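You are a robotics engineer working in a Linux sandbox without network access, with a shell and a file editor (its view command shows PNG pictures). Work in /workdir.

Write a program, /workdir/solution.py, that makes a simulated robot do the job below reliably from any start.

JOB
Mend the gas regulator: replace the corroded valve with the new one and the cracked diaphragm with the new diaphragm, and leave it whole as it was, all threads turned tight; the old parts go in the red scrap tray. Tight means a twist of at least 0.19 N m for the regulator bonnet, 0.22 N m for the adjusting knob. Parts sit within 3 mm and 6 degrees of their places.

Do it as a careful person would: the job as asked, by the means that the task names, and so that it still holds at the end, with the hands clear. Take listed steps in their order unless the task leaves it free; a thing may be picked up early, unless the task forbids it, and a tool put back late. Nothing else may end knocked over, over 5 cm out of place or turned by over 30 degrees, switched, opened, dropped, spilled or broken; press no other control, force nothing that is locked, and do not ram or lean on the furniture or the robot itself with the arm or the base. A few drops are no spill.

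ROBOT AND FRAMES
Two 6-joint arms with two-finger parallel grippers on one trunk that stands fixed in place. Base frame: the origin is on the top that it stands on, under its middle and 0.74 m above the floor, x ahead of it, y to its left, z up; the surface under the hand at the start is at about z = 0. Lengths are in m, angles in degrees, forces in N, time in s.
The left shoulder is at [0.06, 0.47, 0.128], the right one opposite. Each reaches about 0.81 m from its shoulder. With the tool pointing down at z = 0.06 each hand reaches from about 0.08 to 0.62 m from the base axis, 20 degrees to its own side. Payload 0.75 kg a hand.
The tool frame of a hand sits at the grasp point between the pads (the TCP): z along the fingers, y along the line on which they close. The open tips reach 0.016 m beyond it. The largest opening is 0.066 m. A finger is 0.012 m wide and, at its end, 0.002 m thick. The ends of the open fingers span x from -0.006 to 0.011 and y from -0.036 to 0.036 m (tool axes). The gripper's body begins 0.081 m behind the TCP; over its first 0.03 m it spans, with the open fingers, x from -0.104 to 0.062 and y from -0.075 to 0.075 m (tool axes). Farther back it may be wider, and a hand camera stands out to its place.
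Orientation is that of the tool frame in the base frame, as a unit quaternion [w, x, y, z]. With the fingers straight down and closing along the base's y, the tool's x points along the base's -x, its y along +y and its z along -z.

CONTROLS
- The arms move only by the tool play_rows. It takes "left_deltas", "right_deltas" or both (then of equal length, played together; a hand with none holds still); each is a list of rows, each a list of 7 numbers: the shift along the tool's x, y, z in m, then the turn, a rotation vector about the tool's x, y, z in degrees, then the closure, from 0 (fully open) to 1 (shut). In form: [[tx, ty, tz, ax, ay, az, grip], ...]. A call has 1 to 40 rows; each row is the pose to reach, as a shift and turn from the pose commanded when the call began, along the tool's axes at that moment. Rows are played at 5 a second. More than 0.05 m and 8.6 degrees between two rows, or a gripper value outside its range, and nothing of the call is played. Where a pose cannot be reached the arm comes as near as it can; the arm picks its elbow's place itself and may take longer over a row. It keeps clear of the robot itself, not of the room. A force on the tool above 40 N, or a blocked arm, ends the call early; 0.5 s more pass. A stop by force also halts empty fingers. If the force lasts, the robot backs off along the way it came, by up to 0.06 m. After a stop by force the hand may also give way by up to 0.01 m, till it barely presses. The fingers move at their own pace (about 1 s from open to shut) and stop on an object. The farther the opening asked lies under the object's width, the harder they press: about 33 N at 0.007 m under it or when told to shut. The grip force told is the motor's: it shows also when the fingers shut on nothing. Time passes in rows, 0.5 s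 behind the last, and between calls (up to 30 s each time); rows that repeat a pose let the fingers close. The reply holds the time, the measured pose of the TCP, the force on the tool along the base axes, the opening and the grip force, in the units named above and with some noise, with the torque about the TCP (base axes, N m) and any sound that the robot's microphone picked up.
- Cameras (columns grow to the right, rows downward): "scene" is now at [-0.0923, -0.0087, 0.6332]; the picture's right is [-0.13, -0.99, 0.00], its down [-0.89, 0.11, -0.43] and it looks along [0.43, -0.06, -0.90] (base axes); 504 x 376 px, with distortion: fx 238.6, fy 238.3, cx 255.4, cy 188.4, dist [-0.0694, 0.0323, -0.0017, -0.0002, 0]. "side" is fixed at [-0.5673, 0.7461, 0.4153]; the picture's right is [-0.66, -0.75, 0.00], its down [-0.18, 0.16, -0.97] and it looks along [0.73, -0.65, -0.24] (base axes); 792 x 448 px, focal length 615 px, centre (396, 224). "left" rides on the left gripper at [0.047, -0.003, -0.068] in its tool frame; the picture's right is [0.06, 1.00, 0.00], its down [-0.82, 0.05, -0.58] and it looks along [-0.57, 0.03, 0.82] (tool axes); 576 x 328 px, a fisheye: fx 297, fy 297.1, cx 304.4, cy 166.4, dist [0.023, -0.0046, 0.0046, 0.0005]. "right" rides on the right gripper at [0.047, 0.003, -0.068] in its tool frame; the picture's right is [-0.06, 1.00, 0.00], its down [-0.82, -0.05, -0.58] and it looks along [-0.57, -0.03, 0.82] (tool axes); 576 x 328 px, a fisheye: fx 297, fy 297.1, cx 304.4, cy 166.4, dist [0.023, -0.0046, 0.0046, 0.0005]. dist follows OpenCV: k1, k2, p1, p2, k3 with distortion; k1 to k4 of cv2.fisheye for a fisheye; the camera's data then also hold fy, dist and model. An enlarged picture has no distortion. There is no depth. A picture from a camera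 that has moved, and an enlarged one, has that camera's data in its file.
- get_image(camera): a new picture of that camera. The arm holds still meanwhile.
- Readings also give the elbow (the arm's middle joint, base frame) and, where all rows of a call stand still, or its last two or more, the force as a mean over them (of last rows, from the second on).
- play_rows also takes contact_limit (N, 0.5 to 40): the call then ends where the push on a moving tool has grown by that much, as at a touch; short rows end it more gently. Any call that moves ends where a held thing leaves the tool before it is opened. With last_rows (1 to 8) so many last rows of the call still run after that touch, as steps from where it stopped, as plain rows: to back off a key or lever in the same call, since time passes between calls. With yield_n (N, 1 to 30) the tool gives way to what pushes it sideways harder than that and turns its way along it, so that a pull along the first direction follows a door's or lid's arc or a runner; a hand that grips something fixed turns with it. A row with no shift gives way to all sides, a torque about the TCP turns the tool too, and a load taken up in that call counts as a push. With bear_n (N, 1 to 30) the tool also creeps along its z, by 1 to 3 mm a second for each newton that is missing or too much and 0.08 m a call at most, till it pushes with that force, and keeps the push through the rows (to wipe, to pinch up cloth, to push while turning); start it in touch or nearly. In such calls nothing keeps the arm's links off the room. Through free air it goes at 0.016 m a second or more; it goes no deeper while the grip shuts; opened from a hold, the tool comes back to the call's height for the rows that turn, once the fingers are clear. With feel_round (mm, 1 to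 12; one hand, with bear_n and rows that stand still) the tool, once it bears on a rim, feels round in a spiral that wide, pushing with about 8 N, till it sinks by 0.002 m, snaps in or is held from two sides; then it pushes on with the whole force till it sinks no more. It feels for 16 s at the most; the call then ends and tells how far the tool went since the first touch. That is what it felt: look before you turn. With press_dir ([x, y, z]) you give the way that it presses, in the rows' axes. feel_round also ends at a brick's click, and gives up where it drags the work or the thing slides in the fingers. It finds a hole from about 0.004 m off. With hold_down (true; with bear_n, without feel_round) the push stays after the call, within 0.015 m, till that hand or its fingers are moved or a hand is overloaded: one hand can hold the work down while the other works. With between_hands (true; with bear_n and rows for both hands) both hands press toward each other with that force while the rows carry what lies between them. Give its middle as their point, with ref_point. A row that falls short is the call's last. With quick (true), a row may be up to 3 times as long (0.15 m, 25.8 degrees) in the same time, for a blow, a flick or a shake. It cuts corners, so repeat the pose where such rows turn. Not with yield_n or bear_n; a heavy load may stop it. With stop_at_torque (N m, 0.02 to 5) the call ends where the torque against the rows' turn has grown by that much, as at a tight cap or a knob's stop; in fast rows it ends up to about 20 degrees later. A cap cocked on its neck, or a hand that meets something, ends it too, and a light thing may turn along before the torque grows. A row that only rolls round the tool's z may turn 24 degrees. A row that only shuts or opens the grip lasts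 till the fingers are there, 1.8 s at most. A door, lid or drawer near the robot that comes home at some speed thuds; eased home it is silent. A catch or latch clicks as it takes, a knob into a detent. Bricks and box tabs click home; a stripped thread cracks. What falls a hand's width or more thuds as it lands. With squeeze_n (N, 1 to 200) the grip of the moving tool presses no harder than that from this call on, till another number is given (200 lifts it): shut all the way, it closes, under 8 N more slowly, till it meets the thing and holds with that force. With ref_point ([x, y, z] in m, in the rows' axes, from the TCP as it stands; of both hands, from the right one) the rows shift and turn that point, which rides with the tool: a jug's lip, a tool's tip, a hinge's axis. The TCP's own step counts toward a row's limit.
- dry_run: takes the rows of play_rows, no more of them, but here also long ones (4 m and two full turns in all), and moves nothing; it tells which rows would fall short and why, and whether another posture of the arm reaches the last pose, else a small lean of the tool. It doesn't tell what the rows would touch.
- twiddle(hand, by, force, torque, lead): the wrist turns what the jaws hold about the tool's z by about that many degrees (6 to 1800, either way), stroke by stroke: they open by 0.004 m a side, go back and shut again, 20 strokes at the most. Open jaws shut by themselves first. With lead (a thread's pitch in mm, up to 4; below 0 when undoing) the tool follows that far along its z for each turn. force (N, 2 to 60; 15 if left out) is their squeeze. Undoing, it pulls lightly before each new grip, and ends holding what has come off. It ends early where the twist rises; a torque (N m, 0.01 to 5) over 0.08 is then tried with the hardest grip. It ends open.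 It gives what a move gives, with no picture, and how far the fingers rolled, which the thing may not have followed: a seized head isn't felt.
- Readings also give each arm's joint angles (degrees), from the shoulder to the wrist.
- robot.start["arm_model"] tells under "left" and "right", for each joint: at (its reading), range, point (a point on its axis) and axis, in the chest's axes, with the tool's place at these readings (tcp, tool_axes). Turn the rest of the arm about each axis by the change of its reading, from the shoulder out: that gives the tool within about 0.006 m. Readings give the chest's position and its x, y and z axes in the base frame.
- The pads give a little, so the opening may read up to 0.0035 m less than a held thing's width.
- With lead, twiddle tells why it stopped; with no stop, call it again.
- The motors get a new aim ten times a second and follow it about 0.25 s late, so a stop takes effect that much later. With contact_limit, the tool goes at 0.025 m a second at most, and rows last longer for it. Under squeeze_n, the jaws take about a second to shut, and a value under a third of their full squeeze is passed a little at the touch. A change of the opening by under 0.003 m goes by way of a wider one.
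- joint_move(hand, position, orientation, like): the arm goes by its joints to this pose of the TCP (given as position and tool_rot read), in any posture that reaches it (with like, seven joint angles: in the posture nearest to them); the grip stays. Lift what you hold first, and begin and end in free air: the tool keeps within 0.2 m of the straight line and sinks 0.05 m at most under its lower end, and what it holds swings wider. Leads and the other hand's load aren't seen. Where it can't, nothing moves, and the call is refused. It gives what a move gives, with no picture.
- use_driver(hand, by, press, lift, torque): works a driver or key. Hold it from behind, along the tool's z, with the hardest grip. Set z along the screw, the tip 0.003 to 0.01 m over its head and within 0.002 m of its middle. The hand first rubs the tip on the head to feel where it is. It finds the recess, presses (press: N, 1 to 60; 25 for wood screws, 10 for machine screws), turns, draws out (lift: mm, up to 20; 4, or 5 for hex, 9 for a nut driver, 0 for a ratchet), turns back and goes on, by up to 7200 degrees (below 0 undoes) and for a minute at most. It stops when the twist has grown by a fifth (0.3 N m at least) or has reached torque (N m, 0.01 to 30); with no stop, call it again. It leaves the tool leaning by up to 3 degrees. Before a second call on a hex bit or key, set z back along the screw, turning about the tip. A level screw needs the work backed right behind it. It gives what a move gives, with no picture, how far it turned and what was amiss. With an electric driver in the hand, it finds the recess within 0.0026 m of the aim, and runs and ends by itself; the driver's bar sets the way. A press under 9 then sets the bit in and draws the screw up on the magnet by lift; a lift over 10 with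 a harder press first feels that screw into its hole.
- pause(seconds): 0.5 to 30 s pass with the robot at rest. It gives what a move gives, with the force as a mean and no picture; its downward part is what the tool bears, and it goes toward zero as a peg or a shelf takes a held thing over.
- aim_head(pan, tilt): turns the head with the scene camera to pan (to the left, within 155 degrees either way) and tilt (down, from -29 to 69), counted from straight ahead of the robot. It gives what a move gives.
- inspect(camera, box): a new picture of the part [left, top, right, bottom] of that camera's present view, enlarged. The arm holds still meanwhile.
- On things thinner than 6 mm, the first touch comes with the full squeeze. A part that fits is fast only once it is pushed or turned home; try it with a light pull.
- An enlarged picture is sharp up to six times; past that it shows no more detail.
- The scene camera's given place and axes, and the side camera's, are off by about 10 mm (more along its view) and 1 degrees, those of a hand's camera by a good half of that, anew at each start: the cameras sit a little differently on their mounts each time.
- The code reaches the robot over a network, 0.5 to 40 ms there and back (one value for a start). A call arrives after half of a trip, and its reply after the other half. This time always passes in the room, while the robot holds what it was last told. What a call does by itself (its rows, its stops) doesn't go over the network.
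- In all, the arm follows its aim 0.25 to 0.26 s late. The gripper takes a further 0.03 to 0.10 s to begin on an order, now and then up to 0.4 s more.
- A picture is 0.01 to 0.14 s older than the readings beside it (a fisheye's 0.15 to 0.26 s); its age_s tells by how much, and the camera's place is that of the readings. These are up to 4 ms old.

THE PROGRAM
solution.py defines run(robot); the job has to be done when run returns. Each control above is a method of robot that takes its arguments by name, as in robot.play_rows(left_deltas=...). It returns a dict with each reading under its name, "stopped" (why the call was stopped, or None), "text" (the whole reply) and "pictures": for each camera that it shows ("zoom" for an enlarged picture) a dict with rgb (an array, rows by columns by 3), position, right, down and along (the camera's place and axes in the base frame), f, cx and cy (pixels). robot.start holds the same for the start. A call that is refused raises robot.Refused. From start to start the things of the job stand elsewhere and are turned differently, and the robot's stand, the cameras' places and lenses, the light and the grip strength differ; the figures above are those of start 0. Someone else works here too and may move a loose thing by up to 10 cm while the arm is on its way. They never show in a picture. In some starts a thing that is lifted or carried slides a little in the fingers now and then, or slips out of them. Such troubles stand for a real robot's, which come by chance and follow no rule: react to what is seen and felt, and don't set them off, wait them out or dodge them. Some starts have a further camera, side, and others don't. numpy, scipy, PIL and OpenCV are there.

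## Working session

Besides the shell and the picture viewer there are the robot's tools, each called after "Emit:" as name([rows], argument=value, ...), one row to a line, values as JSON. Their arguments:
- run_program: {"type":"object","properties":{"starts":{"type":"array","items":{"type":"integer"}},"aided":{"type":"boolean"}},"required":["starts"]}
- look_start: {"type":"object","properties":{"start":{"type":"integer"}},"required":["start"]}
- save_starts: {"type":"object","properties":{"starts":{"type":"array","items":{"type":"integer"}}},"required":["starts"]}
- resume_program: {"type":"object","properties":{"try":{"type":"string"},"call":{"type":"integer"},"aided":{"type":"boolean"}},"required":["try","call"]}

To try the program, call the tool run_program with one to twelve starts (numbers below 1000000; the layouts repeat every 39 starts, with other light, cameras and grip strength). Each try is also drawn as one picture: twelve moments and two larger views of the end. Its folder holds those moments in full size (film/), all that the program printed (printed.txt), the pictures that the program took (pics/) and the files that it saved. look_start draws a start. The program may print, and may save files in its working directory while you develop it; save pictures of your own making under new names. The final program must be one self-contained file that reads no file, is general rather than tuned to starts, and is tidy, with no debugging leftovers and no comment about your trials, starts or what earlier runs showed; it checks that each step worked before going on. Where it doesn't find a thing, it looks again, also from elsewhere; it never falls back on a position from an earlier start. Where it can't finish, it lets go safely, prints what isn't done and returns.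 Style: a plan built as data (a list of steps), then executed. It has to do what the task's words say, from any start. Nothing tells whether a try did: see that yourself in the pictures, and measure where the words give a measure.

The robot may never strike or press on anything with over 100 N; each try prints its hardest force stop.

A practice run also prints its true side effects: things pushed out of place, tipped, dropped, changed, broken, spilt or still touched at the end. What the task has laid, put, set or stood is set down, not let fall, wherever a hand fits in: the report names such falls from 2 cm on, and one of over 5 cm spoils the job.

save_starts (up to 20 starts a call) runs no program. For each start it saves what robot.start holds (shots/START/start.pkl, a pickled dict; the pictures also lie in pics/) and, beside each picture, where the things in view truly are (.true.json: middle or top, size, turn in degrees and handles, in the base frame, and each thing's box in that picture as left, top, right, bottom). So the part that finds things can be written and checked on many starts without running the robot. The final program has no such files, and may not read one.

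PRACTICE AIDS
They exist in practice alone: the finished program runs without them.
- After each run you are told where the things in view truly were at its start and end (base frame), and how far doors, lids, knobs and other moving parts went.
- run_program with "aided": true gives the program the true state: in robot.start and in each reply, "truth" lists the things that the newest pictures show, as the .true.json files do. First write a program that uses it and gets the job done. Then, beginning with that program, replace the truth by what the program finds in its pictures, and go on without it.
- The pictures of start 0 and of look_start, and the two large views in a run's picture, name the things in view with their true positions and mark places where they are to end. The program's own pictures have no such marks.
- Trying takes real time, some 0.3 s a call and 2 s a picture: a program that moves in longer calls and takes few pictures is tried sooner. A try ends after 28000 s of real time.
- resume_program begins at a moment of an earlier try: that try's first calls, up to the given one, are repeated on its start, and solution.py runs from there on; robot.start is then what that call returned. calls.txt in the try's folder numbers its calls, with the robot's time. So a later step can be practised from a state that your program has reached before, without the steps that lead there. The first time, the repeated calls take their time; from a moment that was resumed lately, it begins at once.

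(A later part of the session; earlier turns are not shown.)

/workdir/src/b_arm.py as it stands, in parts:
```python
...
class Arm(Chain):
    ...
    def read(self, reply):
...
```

Emit:
run_program(starts=[43,44,45,46,48,49,50,51,54,55,57,58], aided=true)

```text
start 43: the program ran to its end; ended at 1139 s after 814 calls; force stops 0; side effects: none; picture: runs/027_start43/film.png
truly, at the start (base frame, m): regulator body middle [0.277, 0.013, 0.036], turned -94.0 degrees; new valve middle [0.169, -0.118, 0.011], turned 80.0 degrees; new diaphragm middle [0.279, 0.228, 0.019], turned -178.0 degrees; regulator bonnet middle [0.27, 0.014, 0.093], turned -94.0 degrees; adjusting knob middle [0.27, 0.014, 0.133], turned -94.0 degrees; scrap tray top [0.263, -0.288, 0.004], turned -69.0 degrees; red scrap tray middle [0.263, -0.288, 0.014], turned -69.0 degrees; regulator leaflet middle [0.545, -0.001, 0.133], turned -90.0 degrees; service board middle [0.27, 0.266, 0.005], turned -100.0 degrees
truly, at the end (base frame, m): regulator body middle [0.277, 0.013, 0.036], turned -94.0 degrees; new valve middle [0.27, 0.014, 0.069], turned 144.0 degrees; new diaphragm middle [0.27, 0.014, 0.076], turned 159.0 degrees; regulator bonnet middle [0.27, 0.014, 0.093], turned 122.0 degrees; adjusting knob middle [0.27, 0.014, 0.133], turned 122.0 degrees; corroded valve middle [0.28, -0.329, 0.015], turned -90.0 degrees; cracked diaphragm middle [0.273, -0.251, 0.014], turned -107.0 degrees; scrap tray top [0.263, -0.288, 0.004], turned -69.0 degrees; red towel middle [0.277, 0.57, 0.02], its own corners [[0.239, 0.565, 0.001], [0.199, 0.5, 0.022], [0.226, 0.526, 0.032], [0.307, 0.692, 0.001]], 25% lying open; red scrap tray middle [0.263, -0.288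, 0.014], turned -69.0 degrees; service board middle [0.27, 0.266, 0.005], turned -100.0 degrees; blue t-shirt middle [0.536, 0.623, 0.044], its own corners (two of the hem, then the upper outer ends) [[0.526, 0.718, 0.005], [0.554, 0.613, 0.002], [0.406, 0.703, 0.012], [0.595, 0.693, 0.001]], the middle of its top edge [0.504, 0.513, 0.004], 12% lying open; bent rod middle [0.225, 0.732, 0.022], turned -88.0 degrees
the left arm stopped: stopped in row 1 (left hand): the held thing left the tool; the commanded pose is now the measured one; trying again
the fingers have missed the ring; trying again

start 44: the program ran to its end; ended at 1067 s after 751 calls; force stops 0; side effects: none; picture: runs/027_start44/film.png
truly, at the start (base frame, m): regulator body middle [0.246, -0.059, 0.036], turned -84.0 degrees; new valve middle [0.243, 0.337, 0.02], turned -126.0 degrees; new diaphragm middle [0.414, -0.029, 0.01], turned -102.0 degrees; regulator bonnet middle [0.239, -0.06, 0.093], turned -84.0 degrees; adjusting knob middle [0.239, -0.06, 0.133], turned -84.0 degrees; scrap tray top [0.4, -0.264, 0.004], turned -93.0 degrees; red scrap tray middle [0.4, -0.264, 0.014], turned -93.0 degrees; service board middle [0.34, 0.236, 0.005], turned -98.0 degrees; regulator leaflet middle [0.629, -0.008, 0.133], turned -95.0 degrees
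truly, at the end (base frame, m): regulator body middle [0.246, -0.059, 0.036], turned -84.0 degrees; new valve middle [0.239, -0.06, 0.069], turned -16.0 degrees; new diaphragm middle [0.239, -0.06, 0.076], turned -91.0 degrees; regulator bonnet middle [0.239, -0.06, 0.093], turned 139.0 degrees; adjusting knob middle [0.239, -0.06, 0.133], turned 139.0 degrees; corroded valve middle [0.426, -0.288, 0.015], turned 95.0 degrees; cracked diaphragm middle [0.38, -0.232, 0.014], turned -97.0 degrees; scrap tray top [0.4, -0.264, 0.004], turned -93.0 degrees; red towel middle [0.377, 0.57, 0.02], its own corners [[0.339, 0.565, 0.001], [0.299, 0.5, 0.022], [0.326, 0.526, 0.032], [0.407, 0.692, 0.001]], 25% lying open; red scrap tray middle [0.4, -0.264, 0.014], turned -93.0 degrees; service board middle [0.34, 0.236, 0.005], turned -98.0 degrees; bent rod middle [0.325, 0.732, 0.022], turned -88.0 degrees; clamp strap middle [0.203, 0.739, 0.016], turned 2.0 degrees; blue t-shirt middle [0.636, 0.623, 0.044], its own corners (two of the hem, then the upper outer ends) [[0.626, 0.718, 0.005], [0.654, 0.613, 0.002], [0.506, 0.703, 0.012], [0.695, 0.693, 0.001]], the middle of its top edge [0.604, 0.513, 0.004], 12% lying open; wing nut middle [0.126, 0.739, 0.019], turned -50.0 degrees
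the tray is not where it was; trying again

start 45: the program ran to its end; ended at 1100 s after 806 calls; force stops 0; side effects: none; picture: runs/027_start45/film.png
truly, at the start (base frame, m): regulator body middle [0.241, -0.018, 0.036], turned -82.0 degrees; new valve middle [0.147, 0.218, 0.011], turned 155.0 degrees; new diaphragm middle [0.139, 0.148, 0.01], turned 65.0 degrees; regulator bonnet middle [0.234, -0.019, 0.093], turned -82.0 degrees; adjusting knob middle [0.234, -0.019, 0.133], turned -82.0 degrees; scrap tray top [0.444, -0.285, 0.004], turned -86.0 degrees; service board middle [0.386, 0.22, 0.005], turned -96.0 degrees; red scrap tray middle [0.444, -0.285, 0.014], turned -86.0 degrees; regulator leaflet middle [0.642, -0.024, 0.133], turned -90.0 degrees
truly, at the end (base frame, m): regulator body middle [0.241, -0.018, 0.036], turned -82.0 degrees; new valve middle [0.234, -0.019, 0.069], turned 158.0 degrees; new diaphragm middle [0.234, -0.019, 0.076], turned 63.0 degrees; regulator bonnet middle [0.234, -0.019, 0.093], turned 133.0 degrees; adjusting knob middle [0.234, -0.019, 0.133], turned 133.0 degrees; corroded valve middle [0.47, -0.306, 0.015], turned -113.0 degrees; cracked diaphragm middle [0.419, -0.256, 0.014], turned -124.0 degrees; scrap tray top [0.444, -0.285, 0.004], turned -86.0 degrees; red towel middle [0.377, 0.57, 0.02], its own corners [[0.338, 0.565, 0.001], [0.299, 0.5, 0.022], [0.326, 0.526, 0.032], [0.407, 0.693, 0.001]], 25% lying open; red scrap tray middle [0.444, -0.285, 0.014], turned -86.0 degrees; service board middle [0.386, 0.22, 0.005], turned -96.0 degrees; bent rod middle [0.324, 0.732, 0.022], turned -88.0 degrees; clamp strap middle [0.203, 0.739, 0.016], turned 2.0 degrees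; blue t-shirt middle [0.635, 0.624, 0.044], its own corners (two of the hem, then the upper outer ends) [[0.626, 0.718, 0.005], [0.654, 0.613, 0.002], [0.506, 0.704, 0.012], [0.695, 0.693, 0.001]], the middle of its top edge [0.604, 0.513, 0.004], 12% lying open; wing nut middle [0.126, 0.739, 0.019], turned -50.0 degrees

start 46: the program ran to its end; ended at 1048 s after 749 calls; force stops 0; side effects: none; picture: runs/027_start46/film.png
truly, at the start (base frame, m): regulator body middle [0.159, -0.028, 0.036], turned -78.0 degrees; new valve middle [0.071, 0.295, 0.011], turned -78.0 degrees; new diaphragm middle [0.185, 0.256, 0.019], turned -107.0 degrees; regulator bonnet middle [0.152, -0.029, 0.093], turned -78.0 degrees; adjusting knob middle [0.152, -0.029, 0.133], turned -78.0 degrees; scrap tray top [0.264, -0.261, 0.004], turned -93.0 degrees; red scrap tray middle [0.264, -0.261, 0.014], turned -93.0 degrees; service board middle [0.264, 0.222, 0.005], turned -89.0 degrees; regulator leaflet middle [0.531, 0.032, 0.133], turned -87.0 degrees
truly, at the end (base frame, m): regulator body middle [0.159, -0.028, 0.036], turned -78.0 degrees; new valve middle [0.152, -0.029, 0.069], turned 27.0 degrees; new diaphragm middle [0.152, -0.029, 0.076], turned -132.0 degrees; regulator bonnet middle [0.152, -0.029, 0.093], turned 135.0 degrees; adjusting knob middle [0.152, -0.029, 0.133], turned 135.0 degrees; corroded valve middle [0.287, -0.283, 0.015], turned -104.0 degrees; cracked diaphragm middle [0.244, -0.229, 0.014], turned -108.0 degrees; scrap tray top [0.264, -0.261, 0.004], turned -93.0 degrees; red towel middle [0.277, 0.57, 0.02], its own corners [[0.239, 0.565, 0.001], [0.199, 0.5, 0.022], [0.226, 0.526, 0.032], [0.307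, 0.692, 0.001]], 25% lying open; red scrap tray middle [0.264, -0.261, 0.014], turned -93.0 degrees; service board middle [0.264, 0.222, 0.005], turned -89.0 degrees; blue t-shirt middle [0.536, 0.623, 0.044], its own corners (two of the hem, then the upper outer ends) [[0.526, 0.718, 0.005], [0.554, 0.613, 0.002], [0.406, 0.703, 0.012], [0.595, 0.693, 0.001]], the middle of its top edge [0.504, 0.513, 0.004], 12% lying open; bent rod middle [0.225, 0.732, 0.022], turned -88.0 degrees

start 48: the program ran to its end; ended at 1075 s after 752 calls; force stops 0; side effects: none; picture: runs/027_start48/film.png
truly, at the start (base frame, m): regulator body middle [0.234, -0.013, 0.036], turned -124.0 degrees; new valve middle [0.279, 0.288, 0.02], turned -152.0 degrees; new diaphragm middle [0.11, 0.171, 0.01], turned 7.0 degrees; regulator bonnet middle [0.228, -0.009, 0.093], turned -124.0 degrees; adjusting knob middle [0.228, -0.009, 0.133], turned -124.0 degrees; scrap tray top [0.414, -0.261, 0.004], turned -108.0 degrees; red scrap tray middle [0.414, -0.261, 0.014], turned -108.0 degrees; service board middle [0.376, 0.263, 0.005], turned -84.0 degrees; regulator leaflet middle [0.64, 0.015, 0.133], turned -93.0 degrees
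truly, at the end (base frame, m): regulator body middle [0.234, -0.013, 0.036], turned -124.0 degrees; new valve middle [0.228, -0.009, 0.069], turned -178.0 degrees; new diaphragm middle [0.228, -0.009, 0.076], turned 25.0 degrees; regulator bonnet middle [0.228, -0.009, 0.093], turned 71.0 degrees; adjusting knob middle [0.228, -0.009, 0.133], turned 71.0 degrees; corroded valve middle [0.432, -0.287, 0.015], turned -160.0 degrees; cracked diaphragm middle [0.402, -0.224, 0.014], turned -170.0 degrees; scrap tray top [0.414, -0.261, 0.004], turned -108.0 degrees; red towel middle [0.377, 0.57, 0.02], its own corners [[0.339, 0.565, 0.001], [0.299, 0.5, 0.022], [0.326, 0.526, 0.032], [0.407, 0.692, 0.001]], 25% lying open; red scrap tray middle [0.414, -0.261, 0.014], turned -108.0 degrees; service board middle [0.376, 0.263, 0.005], turned -84.0 degrees; bent rod middle [0.325, 0.732, 0.022], turned -88.0 degrees; clamp strap middle [0.203, 0.739, 0.016], turned 2.0 degrees; blue t-shirt middle [0.636, 0.623, 0.044], its own corners (two of the hem, then the upper outer ends) [[0.626, 0.718, 0.005], [0.654, 0.613, 0.002], [0.506, 0.703, 0.012], [0.695, 0.693, 0.001]], the middle of its top edge [0.604, 0.513, 0.004], 12% lying open; wing nut middle [0.126, 0.739, 0.019], turned -50.0 degrees

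start 49: the program ran to its end; ended at 1140 s after 809 calls; force stops 0; side effects: none; picture: runs/027_start49/film.png
truly, at the start (base frame, m): regulator body middle [0.249, 0.0, 0.036], turned -122.0 degrees; new valve middle [0.257, 0.187, 0.02], turned 154.0 degrees; new diaphragm middle [0.441, 0.027, 0.01], turned -150.0 degrees; regulator bonnet middle [0.242, 0.004, 0.093], turned -122.0 degrees; adjusting knob middle [0.242, 0.004, 0.133], turned -122.0 degrees; scrap tray top [0.451, -0.27, 0.004], turned -90.0 degrees; service board middle [0.351, 0.259, 0.005], turned -101.0 degrees; red scrap tray middle [0.451, -0.27, 0.014], turned -90.0 degrees; regulator leaflet middle [0.637, -0.058, 0.133], turned -92.0 degrees
truly, at the end (base frame, m): regulator body middle [0.249, 0.0, 0.036], turned -122.0 degrees; new valve middle [0.242, 0.004, 0.069], turned 137.0 degrees; new diaphragm middle [0.242, 0.004, 0.076], turned -128.0 degrees; regulator bonnet middle [0.242, 0.004, 0.093], turned 58.0 degrees; adjusting knob middle [0.242, 0.004, 0.133], turned 58.0 degrees; corroded valve middle [0.427, -0.315, 0.015], turned -126.0 degrees; cracked diaphragm middle [0.43, -0.239, 0.014], turned -163.0 degrees; scrap tray top [0.451, -0.27, 0.004], turned -90.0 degrees; red towel middle [0.377, 0.57, 0.02], its own corners [[0.338, 0.565, 0.001], [0.299, 0.5, 0.022], [0.326, 0.526, 0.032], [0.407, 0.693, 0.001]], 25% lying open; service board middle [0.351, 0.259, 0.005], turned -101.0 degrees; red scrap tray middle [0.451, -0.27, 0.014], turned -90.0 degrees; bent rod middle [0.324, 0.732, 0.022], turned -88.0 degrees; clamp strap middle [0.203, 0.739, 0.016], turned 2.0 degrees; blue t-shirt middle [0.635, 0.624, 0.044], its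 own corners (two of the hem, then the upper outer ends) [[0.626, 0.718, 0.005], [0.654, 0.613, 0.002], [0.506, 0.704, 0.012], [0.695, 0.693, 0.001]], the middle of its top edge [0.604, 0.513, 0.004], 12% lying open; wing nut middle [0.126, 0.739, 0.019], turned -50.0 degrees

start 50: the program ran to its end; ended at 1111 s after 795 calls; force stops 0; side effects: none; picture: runs/027_start50/film.png
truly, at the start (base frame, m): regulator body middle [0.25, -0.13, 0.036], turned -100.0 degrees; new valve middle [0.109, 0.181, 0.011], turned 40.0 degrees; new diaphragm middle [0.23, 0.019, 0.01], turned -2.0 degrees; regulator bonnet middle [0.242, -0.128, 0.093], turned -100.0 degrees; adjusting knob middle [0.242, -0.128, 0.133], turned -100.0 degrees; scrap tray top [0.268, -0.368, 0.004], turned -84.0 degrees; red towel middle [0.277, 0.47, 0.02], its own corners [[0.238, 0.465, 0.001], [0.199, 0.4, 0.022], [0.226, 0.426, 0.032], [0.307, 0.593, 0.001]], 25% lying open; blue t-shirt middle [0.535, 0.524, 0.044], its own corners (two of the hem, then the upper outer ends) [[0.526, 0.618, 0.005], [0.554, 0.513, 0.002], [0.406, 0.604, 0.012], [0.595, 0.593, 0.001]], the middle of its top edge [0.504, 0.413, 0.004], 12% lying open; bent rod middle [0.224, 0.632, 0.022], turned -88.0 degrees; bent rod middle [0.224, 0.714, 0.022], turned -92.0 degrees; red scrap tray middle [0.268, -0.368, 0.014], turned -84.0 degrees; service board middle [0.281, 0.191, 0.005], turned -94.0 degrees; clamp strap middle [0.103, 0.639, 0.016], turned 2.0 degrees; rod board middle [0.151, 0.714, 0.01], turned -90.0 degrees; regulator leaflet middle [0.544, -0.156, 0.133], turned -89.0 degrees; wing nut middle [0.026, 0.639, 0.019], turned -50.0 degrees
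truly, at the end (base frame, m): regulator body middle [0.25, -0.13, 0.036], turned -100.0 degrees; new valve middle [0.242, -0.128, 0.069], turned -36.0 degrees; new diaphragm middle [0.242, -0.128, 0.076], turned -36.0 degrees; regulator bonnet middle [0.242, -0.128, 0.093], turned 123.0 degrees; adjusting knob middle [0.242, -0.128, 0.133], turned 123.0 degrees; corroded valve middle [0.296, -0.397, 0.015], turned 134.0 degrees; cracked diaphragm middle [0.288, -0.323, 0.014], turned 166.0 degrees; scrap tray top [0.268, -0.368, 0.004], turned -84.0 degrees; red towel middle [0.277, 0.47, 0.02], its own corners [[0.238, 0.465, 0.001], [0.199, 0.4, 0.022], [0.226, 0.426, 0.032], [0.307, 0.593, 0.001]], 25% lying open; red scrap tray middle [0.268, -0.368, 0.014], turned -84.0 degrees; blue t-shirt middle [0.535, 0.524, 0.044], its own corners (two of the hem, then the upper outer ends) [[0.526, 0.618, 0.005], [0.554, 0.513, 0.002], [0.406, 0.604, 0.012], [0.595, 0.593, 0.001]], the middle of its top edge [0.504, 0.413, 0.004], 12% lying open; bent rod middle [0.224, 0.632, 0.022], turned -88.0 degrees; service board middle [0.281, 0.191, 0.005], turned -94.0 degrees; regulator leaflet middle [0.544, -0.156, 0.133], turned -89.0 degrees; bent rod middle [0.224, 0.714, 0.022], turned -92.0 degrees; clamp strap middle [0.103, 0.639, 0.016], turned 2.0 degrees

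start 51: the program ran to its end; ended at 1088 s after 777 calls; force stops 0; side effects: none; picture: runs/027_start51/film.png
truly, at the start (base frame, m): regulator body middle [0.244, -0.034, 0.036], turned -111.0 degrees; new valve middle [0.289, 0.173, 0.02], turned 161.0 degrees; new diaphragm middle [0.342, 0.204, 0.019], turned -92.0 degrees; regulator bonnet middle [0.237, -0.032, 0.093], turned -111.0 degrees; adjusting knob middle [0.237, -0.032, 0.133], turned -111.0 degrees; scrap tray top [0.395, -0.289, 0.004], turned -95.0 degrees; red scrap tray middle [0.395, -0.289, 0.014], turned -95.0 degrees; service board middle [0.318, 0.277, 0.005], turned -82.0 degrees; regulator leaflet middle [0.627, -0.024, 0.133], turned -92.0 degrees
truly, at the end (base frame, m): regulator body middle [0.244, -0.034, 0.036], turned -111.0 degrees; new valve middle [0.237, -0.032, 0.069], turned 148.0 degrees; new diaphragm middle [0.237, -0.032, 0.076], turned -8.0 degrees; regulator bonnet middle [0.237, -0.031, 0.093], turned 76.0 degrees; adjusting knob middle [0.237, -0.031, 0.133], turned 76.0 degrees; corroded valve middle [0.365, -0.319, 0.015], turned -149.0 degrees; cracked diaphragm middle [0.397, -0.249, 0.014], turned -154.0 degrees; scrap tray top [0.395, -0.289, 0.004], turned -95.0 degrees; red towel middle [0.377, 0.57, 0.02], its own corners [[0.338, 0.565, 0.001], [0.299, 0.5, 0.022], [0.326, 0.526, 0.032], [0.407, 0.693, 0.001]], 25% lying open; red scrap tray middle [0.395, -0.289, 0.014], turned -95.0 degrees; service board middle [0.318, 0.277, 0.005], turned -82.0 degrees; bent rod middle [0.324, 0.732, 0.022], turned -88.0 degrees; clamp strap middle [0.203, 0.739, 0.016], turned 2.0 degrees; blue t-shirt middle [0.635, 0.624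, 0.044], its own corners (two of the hem, then the upper outer ends) [[0.626, 0.718, 0.005], [0.654, 0.613, 0.002], [0.506, 0.704, 0.012], [0.695, 0.693, 0.001]], the middle of its top edge [0.604, 0.513, 0.004], 12% lying open
the new diaphragm is not where it was; trying again

start 54: the program ran to its end; ended at 1196 s after 876 calls; force stops 0; side effects: none; picture: runs/027_start54/film.png
truly, at the start (base frame, m): regulator body middle [0.41, -0.025, 0.036], turned -57.0 degrees; new valve middle [0.192, -0.013, 0.011], turned 149.0 degrees; new diaphragm middle [0.133, 0.21, 0.01], turned -159.0 degrees; regulator bonnet middle [0.404, -0.029, 0.093], turned -57.0 degrees; adjusting knob middle [0.404, -0.029, 0.133], turned -57.0 degrees; scrap tray top [0.447, -0.263, 0.004], turned -84.0 degrees; service board middle [0.373, 0.223, 0.005], turned -87.0 degrees; red scrap tray middle [0.447, -0.263, 0.014], turned -84.0 degrees; regulator leaflet middle [0.651, 0.06, 0.133], turned -90.0 degrees
truly, at the end (base frame, m): regulator body middle [0.41, -0.025, 0.036], turned -57.0 degrees; new valve middle [0.404, -0.029, 0.069], turned 127.0 degrees; new diaphragm middle [0.404, -0.029, 0.076], turned 135.0 degrees; regulator bonnet middle [0.404, -0.029, 0.093], turned 153.0 degrees; adjusting knob middle [0.404, -0.029, 0.133], turned 153.0 degrees; corroded valve middle [0.475, -0.281, 0.015], turned -79.0 degrees; cracked diaphragm middle [0.423, -0.235, 0.014], turned -70.0 degrees; scrap tray top [0.447, -0.263, 0.004], turned -84.0 degrees; red towel middle [0.377, 0.57, 0.02], its own corners [[0.339, 0.565, 0.001], [0.299, 0.5, 0.022], [0.326, 0.526, 0.032], [0.407, 0.692, 0.001]], 25% lying open; red scrap tray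 middle [0.447, -0.263, 0.014], turned -84.0 degrees; service board middle [0.373, 0.223, 0.005], turned -87.0 degrees; bent rod middle [0.325, 0.732, 0.022], turned -88.0 degrees; clamp strap middle [0.203, 0.739, 0.016], turned 2.0 degrees; blue t-shirt middle [0.636, 0.623, 0.044], its own corners (two of the hem, then the upper outer ends) [[0.626, 0.718, 0.005], [0.654, 0.613, 0.002], [0.506, 0.703, 0.012], [0.695, 0.693, 0.001]], the middle of its top edge [0.604, 0.513, 0.004], 12% lying open; wing nut middle [0.126, 0.739, 0.019], turned -50.0 degrees
the fingers have missed the ring; trying again

start 55: the program ran to its end; ended at 1116 s after 797 calls; force stops 0; side effects: none; picture: runs/027_start55/film.png
truly, at the start (base frame, m): regulator body middle [0.172, -0.005, 0.036], turned -99.0 degrees; new valve middle [0.305, 0.011, 0.011], turned 146.0 degrees; new diaphragm middle [0.245, 0.272, 0.019], turned -100.0 degrees; regulator bonnet middle [0.164, -0.004, 0.093], turned -99.0 degrees; adjusting knob middle [0.164, -0.004, 0.133], turned -99.0 degrees; scrap tray top [0.278, -0.267, 0.004], turned -117.0 degrees; regulator leaflet middle [0.548, -0.04, 0.133], turned -91.0 degrees; service board middle [0.273, 0.293, 0.005], turned -75.0 degrees; red scrap tray middle [0.278, -0.267, 0.014], turned -117.0 degrees
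truly, at the end (base frame, m): regulator body middle [0.172, -0.005, 0.036], turned -99.0 degrees; new valve middle [0.164, -0.003, 0.069], turned 128.0 degrees; new diaphragm middle [0.164, -0.004, 0.076], turned -134.0 degrees; regulator bonnet middle [0.164, -0.004, 0.093], turned 109.0 degrees; adjusting knob middle [0.164, -0.004, 0.133], turned 109.0 degrees; corroded valve middle [0.29, -0.298, 0.015], turned -132.0 degrees; cracked diaphragm middle [0.271, -0.23, 0.014], turned -133.0 degrees; scrap tray top [0.278, -0.267, 0.004], turned -117.0 degrees; red towel middle [0.277, 0.57, 0.02], its own corners [[0.238, 0.565, 0.001], [0.199, 0.5, 0.022], [0.226, 0.526, 0.032], [0.307, 0.693, 0.001]], 25% lying open; service board middle [0.273, 0.293, 0.005], turned -75.0 degrees; red scrap tray middle [0.278, -0.267, 0.014], turned -117.0 degrees; blue t-shirt middle [0.535, 0.624, 0.044], its own corners (two of the hem, then the upper outer ends) [[0.526, 0.718, 0.005], [0.554, 0.613, 0.002], [0.406, 0.704, 0.012], [0.595, 0.693, 0.001]], the middle of its top edge [0.504, 0.513, 0.004], 12% lying open
the right arm stopped: stopped in row 1 (right hand): the held thing left the tool; the commanded pose is now the measured one; trying again

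start 57: the program ran to its end; ended at 1244 s after 881 calls; force stops 0; side effects: none; picture: runs/027_start57/film.png
truly, at the start (base frame, m): regulator body middle [0.183, -0.066, 0.036], turned -114.0 degrees; new valve middle [0.32, 0.1, 0.007], turned 171.0 degrees; new diaphragm middle [0.167, 0.275, 0.01], turned 40.0 degrees; regulator bonnet middle [0.176, -0.063, 0.093], turned -114.0 degrees; adjusting knob middle [0.176, -0.063, 0.133], turned -114.0 degrees; scrap tray top [0.306, -0.328, 0.004], turned -103.0 degrees; red scrap tray middle [0.306, -0.328, 0.014], turned -103.0 degrees; service board middle [0.327, 0.223, 0.005], turned -100.0 degrees; regulator leaflet middle [0.594, -0.117, 0.133], turned -88.0 degrees
truly, at the end (base frame, m): regulator body middle [0.183, -0.066, 0.036], turned -114.0 degrees; new valve middle [0.176, -0.063, 0.069], turned 142.0 degrees; new diaphragm middle [0.176, -0.062, 0.076], turned 171.0 degrees; regulator bonnet middle [0.176, -0.063, 0.093], turned 91.0 degrees; adjusting knob middle [0.176, -0.063, 0.133], turned 91.0 degrees; corroded valve middle [0.326, -0.355, 0.015], turned 176.0 degrees; cracked diaphragm middle [0.291, -0.293, 0.014], turned -146.0 degrees; scrap tray top [0.306, -0.328, 0.004], turned -103.0 degrees; red towel middle [0.327, 0.52, 0.02], its own corners [[0.288, 0.515, 0.001], [0.249, 0.45, 0.022], [0.276, 0.476, 0.032], [0.357, 0.643, 0.001]], 25% lying open; red scrap tray middle [0.306, -0.328, 0.014], turned -103.0 degrees; service board middle [0.327, 0.223, 0.005], turned -100.0 degrees; bent rod middle [0.274, 0.682, 0.022], turned -88.0 degrees; blue t-shirt middle [0.585, 0.574, 0.044], its own corners (two of the hem, then the upper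 outer ends) [[0.576, 0.668, 0.005], [0.604, 0.563, 0.002], [0.456, 0.654, 0.012], [0.645, 0.643, 0.001]], the middle of its top edge [0.554, 0.463, 0.004], 12% lying open; regulator leaflet middle [0.594, -0.117, 0.133], turned -88.0 degrees; rod board middle [0.201, 0.764, 0.01], turned -90.0 degrees

start 58: the program ran to its end; ended at 1079 s after 778 calls; force stops 0; side effects: none; picture: runs/027_start58/film.png
truly, at the start (base frame, m): regulator body middle [0.216, 0.009, 0.036], turned -84.0 degrees; new valve middle [0.218, 0.321, 0.011], turned 41.0 degrees; new diaphragm middle [0.413, -0.021, 0.01], turned 59.0 degrees; regulator bonnet middle [0.209, 0.008, 0.093], turned -84.0 degrees; adjusting knob middle [0.209, 0.008, 0.133], turned -84.0 degrees; scrap tray top [0.386, -0.225, 0.004], turned -126.0 degrees; red scrap tray middle [0.386, -0.225, 0.014], turned -126.0 degrees; service board middle [0.369, 0.272, 0.005], turned -84.0 degrees; regulator leaflet middle [0.648, -0.037, 0.133], turned -91.0 degrees
truly, at the end (base frame, m): regulator body middle [0.216, 0.009, 0.036], turned -84.0 degrees; new valve middle [0.208, 0.007, 0.069], turned 37.0 degrees; new diaphragm middle [0.208, 0.008, 0.076], turned 76.0 degrees; regulator bonnet middle [0.208, 0.008, 0.093], turned 145.0 degrees; adjusting knob middle [0.208, 0.008, 0.133], turned 145.0 degrees; corroded valve middle [0.359, -0.26, 0.015], turned -81.0 degrees; cracked diaphragm middle [0.385, -0.187, 0.014], turned -153.0 degrees; scrap tray top [0.386, -0.224, 0.004], turned -126.0 degrees; red towel middle [0.377, 0.57, 0.02], its own corners [[0.338, 0.565, 0.001], [0.299, 0.5, 0.022], [0.326, 0.526, 0.032], [0.407, 0.693, 0.001]], 25% lying open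; service board middle [0.369, 0.272, 0.005], turned -84.0 degrees; red scrap tray middle [0.386, -0.224, 0.014], turned -126.0 degrees; bent rod middle [0.324, 0.732, 0.022], turned -88.0 degrees; clamp strap middle [0.203, 0.739, 0.016], turned 2.0 degrees; blue t-shirt middle [0.635, 0.624, 0.044], its own corners (two of the hem, then the upper outer ends) [[0.626, 0.718, 0.005], [0.654, 0.613, 0.002], [0.506, 0.704, 0.012], [0.695, 0.693, 0.001]], the middle of its top edge [0.604, 0.513, 0.004], 12% lying open
```

```bash
cd /workdir; for d in runs/027_*; do grep BREAKAWAY $d/log.txt | python3 -c "
import sys,numpy as np
l=sys.stdin.read();T=-np.array(eval(l[l.index('BREAKAWAY')+10:]));s=np.convolve(T,[1/3]*3,'valid');print('$d'[9:],'peak',T.max(),'peak3 %.2f'%s.max(),'at',s.argmax()+2,'free %.2f'%T[-10:].mean(),T[:26:2])"; done; for s in 43 54; do grep -B14 -A6 "missed the ring" runs/027_start$s/log.txt | cut -c1-170; echo; done
```

```text
start43 peak 0.48 peak3 0.44 at 3 free 0.11 [0.41 0.4  0.39 0.38 0.39 0.33 0.34 0.26 0.25 0.21 0.15 0.2  0.13]
start44 peak 0.43 peak3 0.42 at 2 free 0.10 [0.43 0.43 0.36 0.33 0.3  0.25 0.23 0.2  0.18 0.17 0.11 0.13 0.09]
start45 peak 0.42 peak3 0.41 at 4 free 0.08 [0.4  0.42 0.4  0.38 0.34 0.36 0.29 0.26 0.25 0.27 0.21 0.2  0.15]
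start46 peak 0.42 peak3 0.41 at 2 free 0.10 [0.42 0.38 0.39 0.39 0.38 0.33 0.31 0.31 0.24 0.25 0.22 0.2  0.14]
start48 peak 0.42 peak3 0.40 at 4 free 0.11 [0.39 0.38 0.39 0.34 0.29 0.29 0.25 0.24 0.2  0.19 0.16 0.09 0.1 ]
start49 peak 0.44 peak3 0.43 at 2 free 0.10 [0.42 0.43 0.42 0.38 0.41 0.36 0.29 0.28 0.27 0.21 0.19 0.19 0.18]
start50 peak 0.44 peak3 0.42 at 3 free 0.10 [0.38 0.43 0.44 0.39 0.38 0.38 0.3  0.32 0.25 0.23 0.19 0.17 0.21]
start51 peak 0.42 peak3 0.41 at 5 free 0.08 [0.33 0.4  0.41 0.4  0.35 0.34 0.32 0.27 0.24 0.2  0.18 0.18 0.16]
start54 peak 0.43 peak3 0.41 at 6 free 0.10 [0.4  0.31 0.42 0.4  0.43 0.33 0.34 0.34 0.28 0.2  0.18 0.21 0.16]
start55 peak 0.45 peak3 0.42 at 3 free 0.10 [0.41 0.39 0.38 0.39 0.44 0.35 0.34 0.27 0.25 0.25 0.22 0.15 0.1 ]
start57 peak 0.45 peak3 0.43 at 2 free 0.12 [0.43 0.4  0.34 0.35 0.31 0.28 0.24 0.24 0.19 0.18 0.17 0.09 0.13]
start58 peak 0.45 peak3 0.42 at 2 free 0.10 [0.43 0.39 0.37 0.33 0.32 0.29 0.24 0.23 0.2  0.2  0.17 0.15 0.11]
[236]   grasp ring left [274.7   8.7  90.4] yaw -75 lean 0 rise 28 w 46 cpu 0.4
[237]      open 58 -> 57.5 at [410.4  83.   63.8] Tz -0.02
[238]       l n8 at [272.3   7.5 118.3] err [-2.3 -1.2 -0.3] q5 -12 F [ 3.2 -6.1  0.5] Tz -0.11 w 57.5
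[239]    fit regulator 0.66 [273.8  12.4  -0.3] yaw -94.4
[239]    see ring n1 0.67 [273.5  12.2  68.2] tilt 0.5@137  TRUE [0.27, 0.014, 0.074] t0
[240]       l nudge at [273.5   9.4 118.8] err [-0.9  0.7  0.5] tilt 0.5 F [ 1.7 -2.4  0. ] w 57.5
[241]       l nudge at [274.8   9.2 111.4] err [0.4 0.5 0.6] tilt 0.6 F [ 2.8 -5.9 -0.1] w 57.5
[242]       l nudge at [274.9   8.8 104.9] err [0.5 0.1 1.4] tilt 0.8 F [ 2.6 -4.4  0.6] w 57.5
[243]       l nudge at [273.7   9.2  94.7] err [-0.7  0.5 -2.2] tilt 0.8 F [ 3.5 -5.9  0.1] w 57.5
[244]       l nudge at [274.8   9.3  92.9] err [0.4 0.5 3.1] tilt 1.2 F [ 0.2 -2.2  1.2] w 57.5
[245]       l nudge at [273.6   9.9  87.5] err [-0.8  1.1 -2.2] tilt 0.4 F [-0.3  1.1  0.8] w 57.5
[246]       l nudge at [274.4   9.2  87.4] err [-0.1  0.5 -0.1] tilt 0.7 F [-0.7  2.2  0.2] w 57.5
[246]     creep True miss [-0.1  0.5 -2.3]
[247]      open 0 -> 51.7 at [274.5   9.2  87.5] Tz 0.00
[247]   MISHAP the fingers have missed the ring
[248]      open 64 -> 63.6 at [273.9   9.5  87.5] Tz 0.02
[249]       l n5 at [273.5   9.9 108.2] err [-0.4  0.4 -4.3] q5 -12 F [-0.3  0.4 -2.4] Tz 0.07 w 63.6
[249]   grasp ring left [276.7  10.5  89.7] yaw -28 lean 0 rise 29 w 46 cpu 0.3
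[250]      open 58 -> 57.8 at [273.8   9.  108.7] Tz 0.02
[251]       l n8 at [277.6  10.  121.4] err [ 0.9 -0.6  2.7] q5 34 F [ 1.8 -1.9 -1.7] Tz -0.07 w 57.8
[252]    fit regulator 0.69 [273.9  12.3  -0.1] yaw -94.5

[234] STEP 7 lay the ring aside  real 861s cpu 59s
[234]   grasp ring right [394.9 -30.4  89.2] yaw -157 lean 10 rise 28 w 46 cpu 0.3
[235]      open 58 -> 58.0 at [ 222.3 -189.    65.4] Tz 0.01
[236]       r n12 at [394.5 -32.6 123. ] err [-0.4 -2.2  5.4] q5 -149 F [-3.5 -4.8 -1.1] Tz -0.06 w 58.0
[237]    fit regulator 0.71 [400.5 -27.9  -0.3] yaw -56.7
[237]    see ring n1 0.64 [400.8 -27.2  68. ] tilt 1.0@-7  TRUE [0.404, -0.029, 0.075] t0
[238]       r nudge at [395.8 -28.9 123.4] err [0.7 0.8 0.4] tilt 0.3 F [-3.7 -5.4 -1.5] w 58.0
[239]       r nudge at [395.2 -29.5 115.7] err [0.1 0.2 0.3] tilt 1.1 F [-3.9 -5.3 -1.6] w 58.0
[240]       r nudge at [394.  -30.8 104.8] err [-1.  -1.1 -2.9] tilt 1.4 F [1.6 1.9 1.3] w 58.0
[241]       r nudge at [395.5 -29.8 104.7] err [ 0.5 -0.1 -0.2] tilt 0.9 F [0.8 2.3 1.8] w 58.0
[242]       r nudge at [395.4 -29.4  98.1] err [0.3 0.3 1.4] tilt 0.7 F [1.1 1.3 1.5] w 58.0
[243]       r nudge at [395.  -29.8  87.3] err [-0.1 -0.  -2.8] tilt 0.5 F [1.5 2.6 0.6] w 58.0
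[243]     creep True miss [-0.1 -0.  -1.3]
[244]      open 0 -> 50.8 at [394.3 -30.6  87.3] Tz -0.02
[244]   MISHAP the fingers have missed the ring
[245]      open 63 -> 62.8 at [394.6 -31.1  87.2] Tz 0.02
[246]       r n5 at [393.1 -31.6 105.8] err [-1.4 -0.4 -6.4] q5 -149 F [ 1.3  1.4 -2. ] Tz -0.04 w 62.8
[246]   grasp ring right [401.4 -26.6  89.9] yaw 53 lean 10 rise 29 w 46 cpu 0.3
[247]      open 58 -> 57.8 at [393.3 -32.  106.1] Tz -0.05
[248]       r n24 at [401.5 -23.3 123.6] err [0.  3.2 4.3] q5 -1 F [ 2.5  2.2 -0.3] Tz 0.02 w 57.8
[249]    fit regulator 0.66 [400.7 -28.1  -0.7] yaw -56.7
```

```bash
cd /workdir && for s in 43 55; do grep -B11 -A9 "MISHAP the .* arm stopped" runs/027_start$s/log.txt | grep -v REPLY | cut -c1-170; echo; done; grep -B4 -A12 "MISHAP the tray" runs/027_start44/log.txt | cut -c1-150;  grep -B5 -A8 "MISHAP the new" runs/027_start51/log.txt | cut -c1-150
```

```text
[195]       l nudge at [274.4  14.9 118.3] err [-0.1 -0.5  0.1] tilt 0.5 F [-1.3  4.4 -2.5] w 30.9
[196]       l nudge at [274.8  15.5 119. ] err [ 0.3  0.1 -5.2] tilt 0.5 F [ 0.4 -2.5 -2. ] w 30.9
[197]       l nudge at [274.7  15.6 124.1] err [ 0.2  0.2 -1. ] tilt 0.1 F [ 0.8 -1.1 -2.5] w 30.9
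[198]       l nudge at [274.2  15.5 131.4] err [-0.3  0.1  1.3] tilt 0.1 F [-0.3  0.1 -2.3] w 30.9
[199]       l nudge at [274.   15.3 135.8] err [-0.4 -0.1  0.6] tilt 0.2 F [ 1.3 -2.  -1.2] w 0.6
[199]     creep True miss [-0.4 -0.1  0.6]
[200]    fit regulator 0.68 [274.2  11.8   0.1] yaw -94.9
[200]    see spring n1 0.30 [274.   11.6  98.7] tilt 13.9@75 inhand [ 3.1 -1.6 37.1] slant 13.5 TRUE [0.27, 0.014, 0.088] t0
[200]    see spring n44 0.30 [264.4  -3.   91.2] tilt 43.1@60 inhand [20.3  1.2 44.8] slant 42.7 TRUE [0.27, 0.014, 0.088] t0
[200]    see spring n21 0.47 [274.   11.7  67.8] tilt 0.9@76 inhand [ 2.8 -1.6 68.1] slant 0.5 TRUE [0.27, 0.014, 0.088] t0
[201]   MISHAP the left arm stopped: stopped in row 1 (left hand): the held thing left the tool; the commanded pose is now the measured one
[202]      open 0 -> 0.0 at [274.   13.7 138.6] Tz 0.00
[203]      open 30 -> 30.0 at [273.5  14.2 138.7] Tz 0.01
[204]      open 66 -> 65.9 at [273.3  14.7 138.7] Tz 0.02
[205]       l n15 at [224.6  34.7 184.4] err [ 1.4  0.8 -5.1] q5 37 F [ 2.4 -5.8  0.8] Tz 0.06 w 65.9
[206]    fit regulator 0.70 [273.8  12.1  -0. ] yaw -94.5
[206]    see spring n46 0.51 [274.3  11.8  68.7] tilt 0.8@157  TRUE [0.27, 0.014, 0.088] t0
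[206]   grasp spring left [277.3  10.5 109.7] yaw -23 lean 0 rise 28 w 32 cpu 0.3
[207]      open 44 -> 44.1 at [224.1  35.4 184.6] Tz 0.10
[208]       l n3 at [275.1  11.3 141.1] err [-2.2  0.9  2.9] q5 39 F [-2.2  4.5 -1.2] Tz -0.04 w 44.1

[185]       r nudge at [164.   -7.1 128.9] err [0.1 0.3 1.3] tilt 0.3 F [-0.6 -5.1 -2.2] w 30.4
[186]       r nudge at [163.3  -7.7 132.9] err [-0.6 -0.3 -2. ] tilt 0.7 F [-1.4 -3.7 -1.9] w 30.4
[187]       r nudge at [164.7  -7.  134. ] err [ 0.8  0.4 -4.9] tilt 0.5 F [ 0.1  3.3 -2.1] w 30.4
[188]       r nudge at [162.9  -7.1 140.3] err [-1.   0.3  0.3] tilt 0.3 F [-0.2  1.9 -2.1] w 30.4
[188]     creep True miss [-1.   0.3  0.2]
[189]    fit regulator 0.62 [167.9  -5.7  -0.7] yaw -99.0
[189]    see button n1 0.57 [166.7  -5.4 118.6] tilt 1.2@-59 inhand [ 4.1 -0.2 21.7] slant 1.3 TRUE [0.163, -0.004, 0.127] t2
[190]       r n13 at [ 151.4 -157.7   54.7] err [ 0.1 -0.9  1. ] q5 -137 F [0.1 1.2 0.9] Tz -0.02 w 30.4
[191]    see button n1 0.62 [ 155.  -155.8   32.8] tilt 0.4@-69 inhand [ 4.  -0.2 21.9] slant 1.4 TRUE [0.152, -0.154, 0.041] t1
[192]       r nudge at [ 151.5 -157.2   46.1] err [ 0.1 -0.4 -0.6] tilt 0.4 F [ 0.9 -0.9  1. ] w 0.0
[193]   MISHAP the right arm stopped: stopped in row 1 (right hand): the held thing left the tool; the commanded pose is now the measured one
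[194]      open 0 -> 0.0 at [ 152.2 -156.8   45.1] Tz 0.02
[195]      open 30 -> 30.0 at [ 151.4 -156.9   45.3] Tz -0.01
[196]      open 66 -> 65.9 at [ 150.7 -157.    45.3] Tz 0.00
[197]       r n10 at [ 193.6 -183.6   86.3] err [-0.4 -0.6  0.8] q5 -88 F [-0.3 -0.6 -1.7] Tz 0.06 w 65.9
[198]    see button n58 0.66 [ 155.  -156.8   -0.7] tilt 0.4@130  TRUE [0.151, -0.154, 0.008] t0
[198] STEP 6 lay the spring aside  real 757s cpu 63s
[198]   grasp spring right [164.2  -4.7 109.3] yaw 166 lean 0 rise 28 w 32 cpu 0.3
[199]      open 44 -> 44.1 at [ 193.9 -183.1   86.6] Tz 0.03
[200]       r n8 at [163.5  -4.4 137.7] err [-0.7  0.3  0.7] q5 -92 F [-1.6 -4.8 -0.6] Tz -0.07 w 44.1

[265]    fit regulator 0.65 [239.8 -63.2   0.5] yaw -84.8
[265]    see corroded valve n1 0.52 [239.9 -63.5  80.2] tilt 0.6@-91 inhand [ 4.8 -0.3 26.6] slant 0.9 TRUE [0.239, -0.061, 0.091] t0
[266]       r n21 at [ 420.7 -291.3   66.5] err [ 2.7 -0.2  3.4] q5 -125 F [0.5 0.5 1.5] Tz 0.02 w 12.5
[267]    fit tray 0.30 [ 397.7 -280.8   -0.2] yaw -94.0
[267]   MISHAP the tray is not where it was
[268]      open 0 -> 12.5 at [ 421.3 -291.6   66.7] Tz 0.02
[269]       r n22 at [ 330.  -418.7  249.5] err [ 0.   1.3 -0.5] q5 -2 F [2.7 0.7 1.4] Tz 0.05 w 12.5
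[271]    fit regulator 0.65 [239.6 -62.5   0.5] yaw -84.9
[272]    fit tray 0.47 [ 398.8 -269.7    0.5] yaw -94.2
[273]    fit board 0.78 [345.  231.8  -0.8] yaw -99.2
[274]    fit leaflet 0.74 [539.1  -6.2   0.3] yaw -96.1
[275]       r n13 at [ 427.4 -295.3   64.5] err [ 0.6 -1.7  1.4] q5 22 F [-4.1 -2.6 -0.5] Tz 0.08 w 12.5
[276]    fit tray 0.41 [ 398.3 -269.     0.4] yaw -93.9
[277]    see corroded valve n1 0.55 [ 422.7 -295.    37.4] tilt 0.6@-41 inhand [ 4.6 -0.1 27.1] slant 0.5 TRUE [0.425, -0.29, 0.048] t0
[278]       r nudge at [ 428.7 -293.4   58.5] err [2.2 0.1 2. ] tilt 0.3 F [-1.6 -1.5  1. ] w 12.5
[279]       r nudge at [ 427.2 -292.6   58.5] err [ 0.6  0.9 -0.1] tilt 0.6 F [-1.  -0.6  0.9] w 12.5
[280]       r nudge at [ 427.2 -292.9   51.8] err [0.7 0.7 1.3] tilt 0.4 F [-0.3 -1.   1.3] w 12.5
[313]   grasp new diaphragm left [342.7 203.2  34.7] yaw -30 lean 0 rise 22 w 22 cpu 1.7
[314]      open 34 -> 34.7 at [237.9 -37.5 104.2] Tz -0.01
[315]       l n14 at [343.3 204.7  58.9] err [0.6 1.4 2.1] q5 16 F [ 0.6 -0.6  1.3] Tz -0.08 w 34.7
[316]    see new diaphragm n1 0.00 [357.3 207.3   9.8] tilt 1.9@116  TRUE [0.386, 0.252, 0.019] t0
[316]    see new diaphragm n34 0.05 [362.5 199.4  29.7] tilt 129.6@104  TRUE [0.386, 0.252, 0.019] t0
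[316]   MISHAP the new diaphragm is not where it was
[317]      open 35 -> 34.7 at [343.8 204.3  58.5] Tz 0.00
[318]      open 66 -> 65.5 at [344.3 203.8  58.3] Tz 0.06
[319]       l n10 at [337.8 252.   88.7] err [-0.4 -0.9 -1.9] q5 -50 F [ 2.9 -2.4 -0.1] Tz 0.04 w 65.5
[320]    see new diaphragm n34 0.08 [331.8 168.   27.6] tilt 129.1@88  TRUE [0.386, 0.252, 0.019] t0
[322]       l n3 at [374.5 313.7  92.3] err [-2.1  1.3  1.5] q5 -62 F [-1.3  0.2 -2. ] Tz 0.05 w 65.5
[323]    see new diaphragm n34 0.74 [383.4 252.7  10.1] tilt 0.4@-114  TRUE [0.386, 0.252, 0.019] t0
[324]       l n13 at [331.3 419.3 250.7] err [ 1.3 -0.7  0.7] q5 3 F [-0.2 -0.4 -1.7] Tz -0.07 w 65.5
[325]      open 66 -> 65.5 at [ 330.7 -420.5  254.5] Tz 0.00
```

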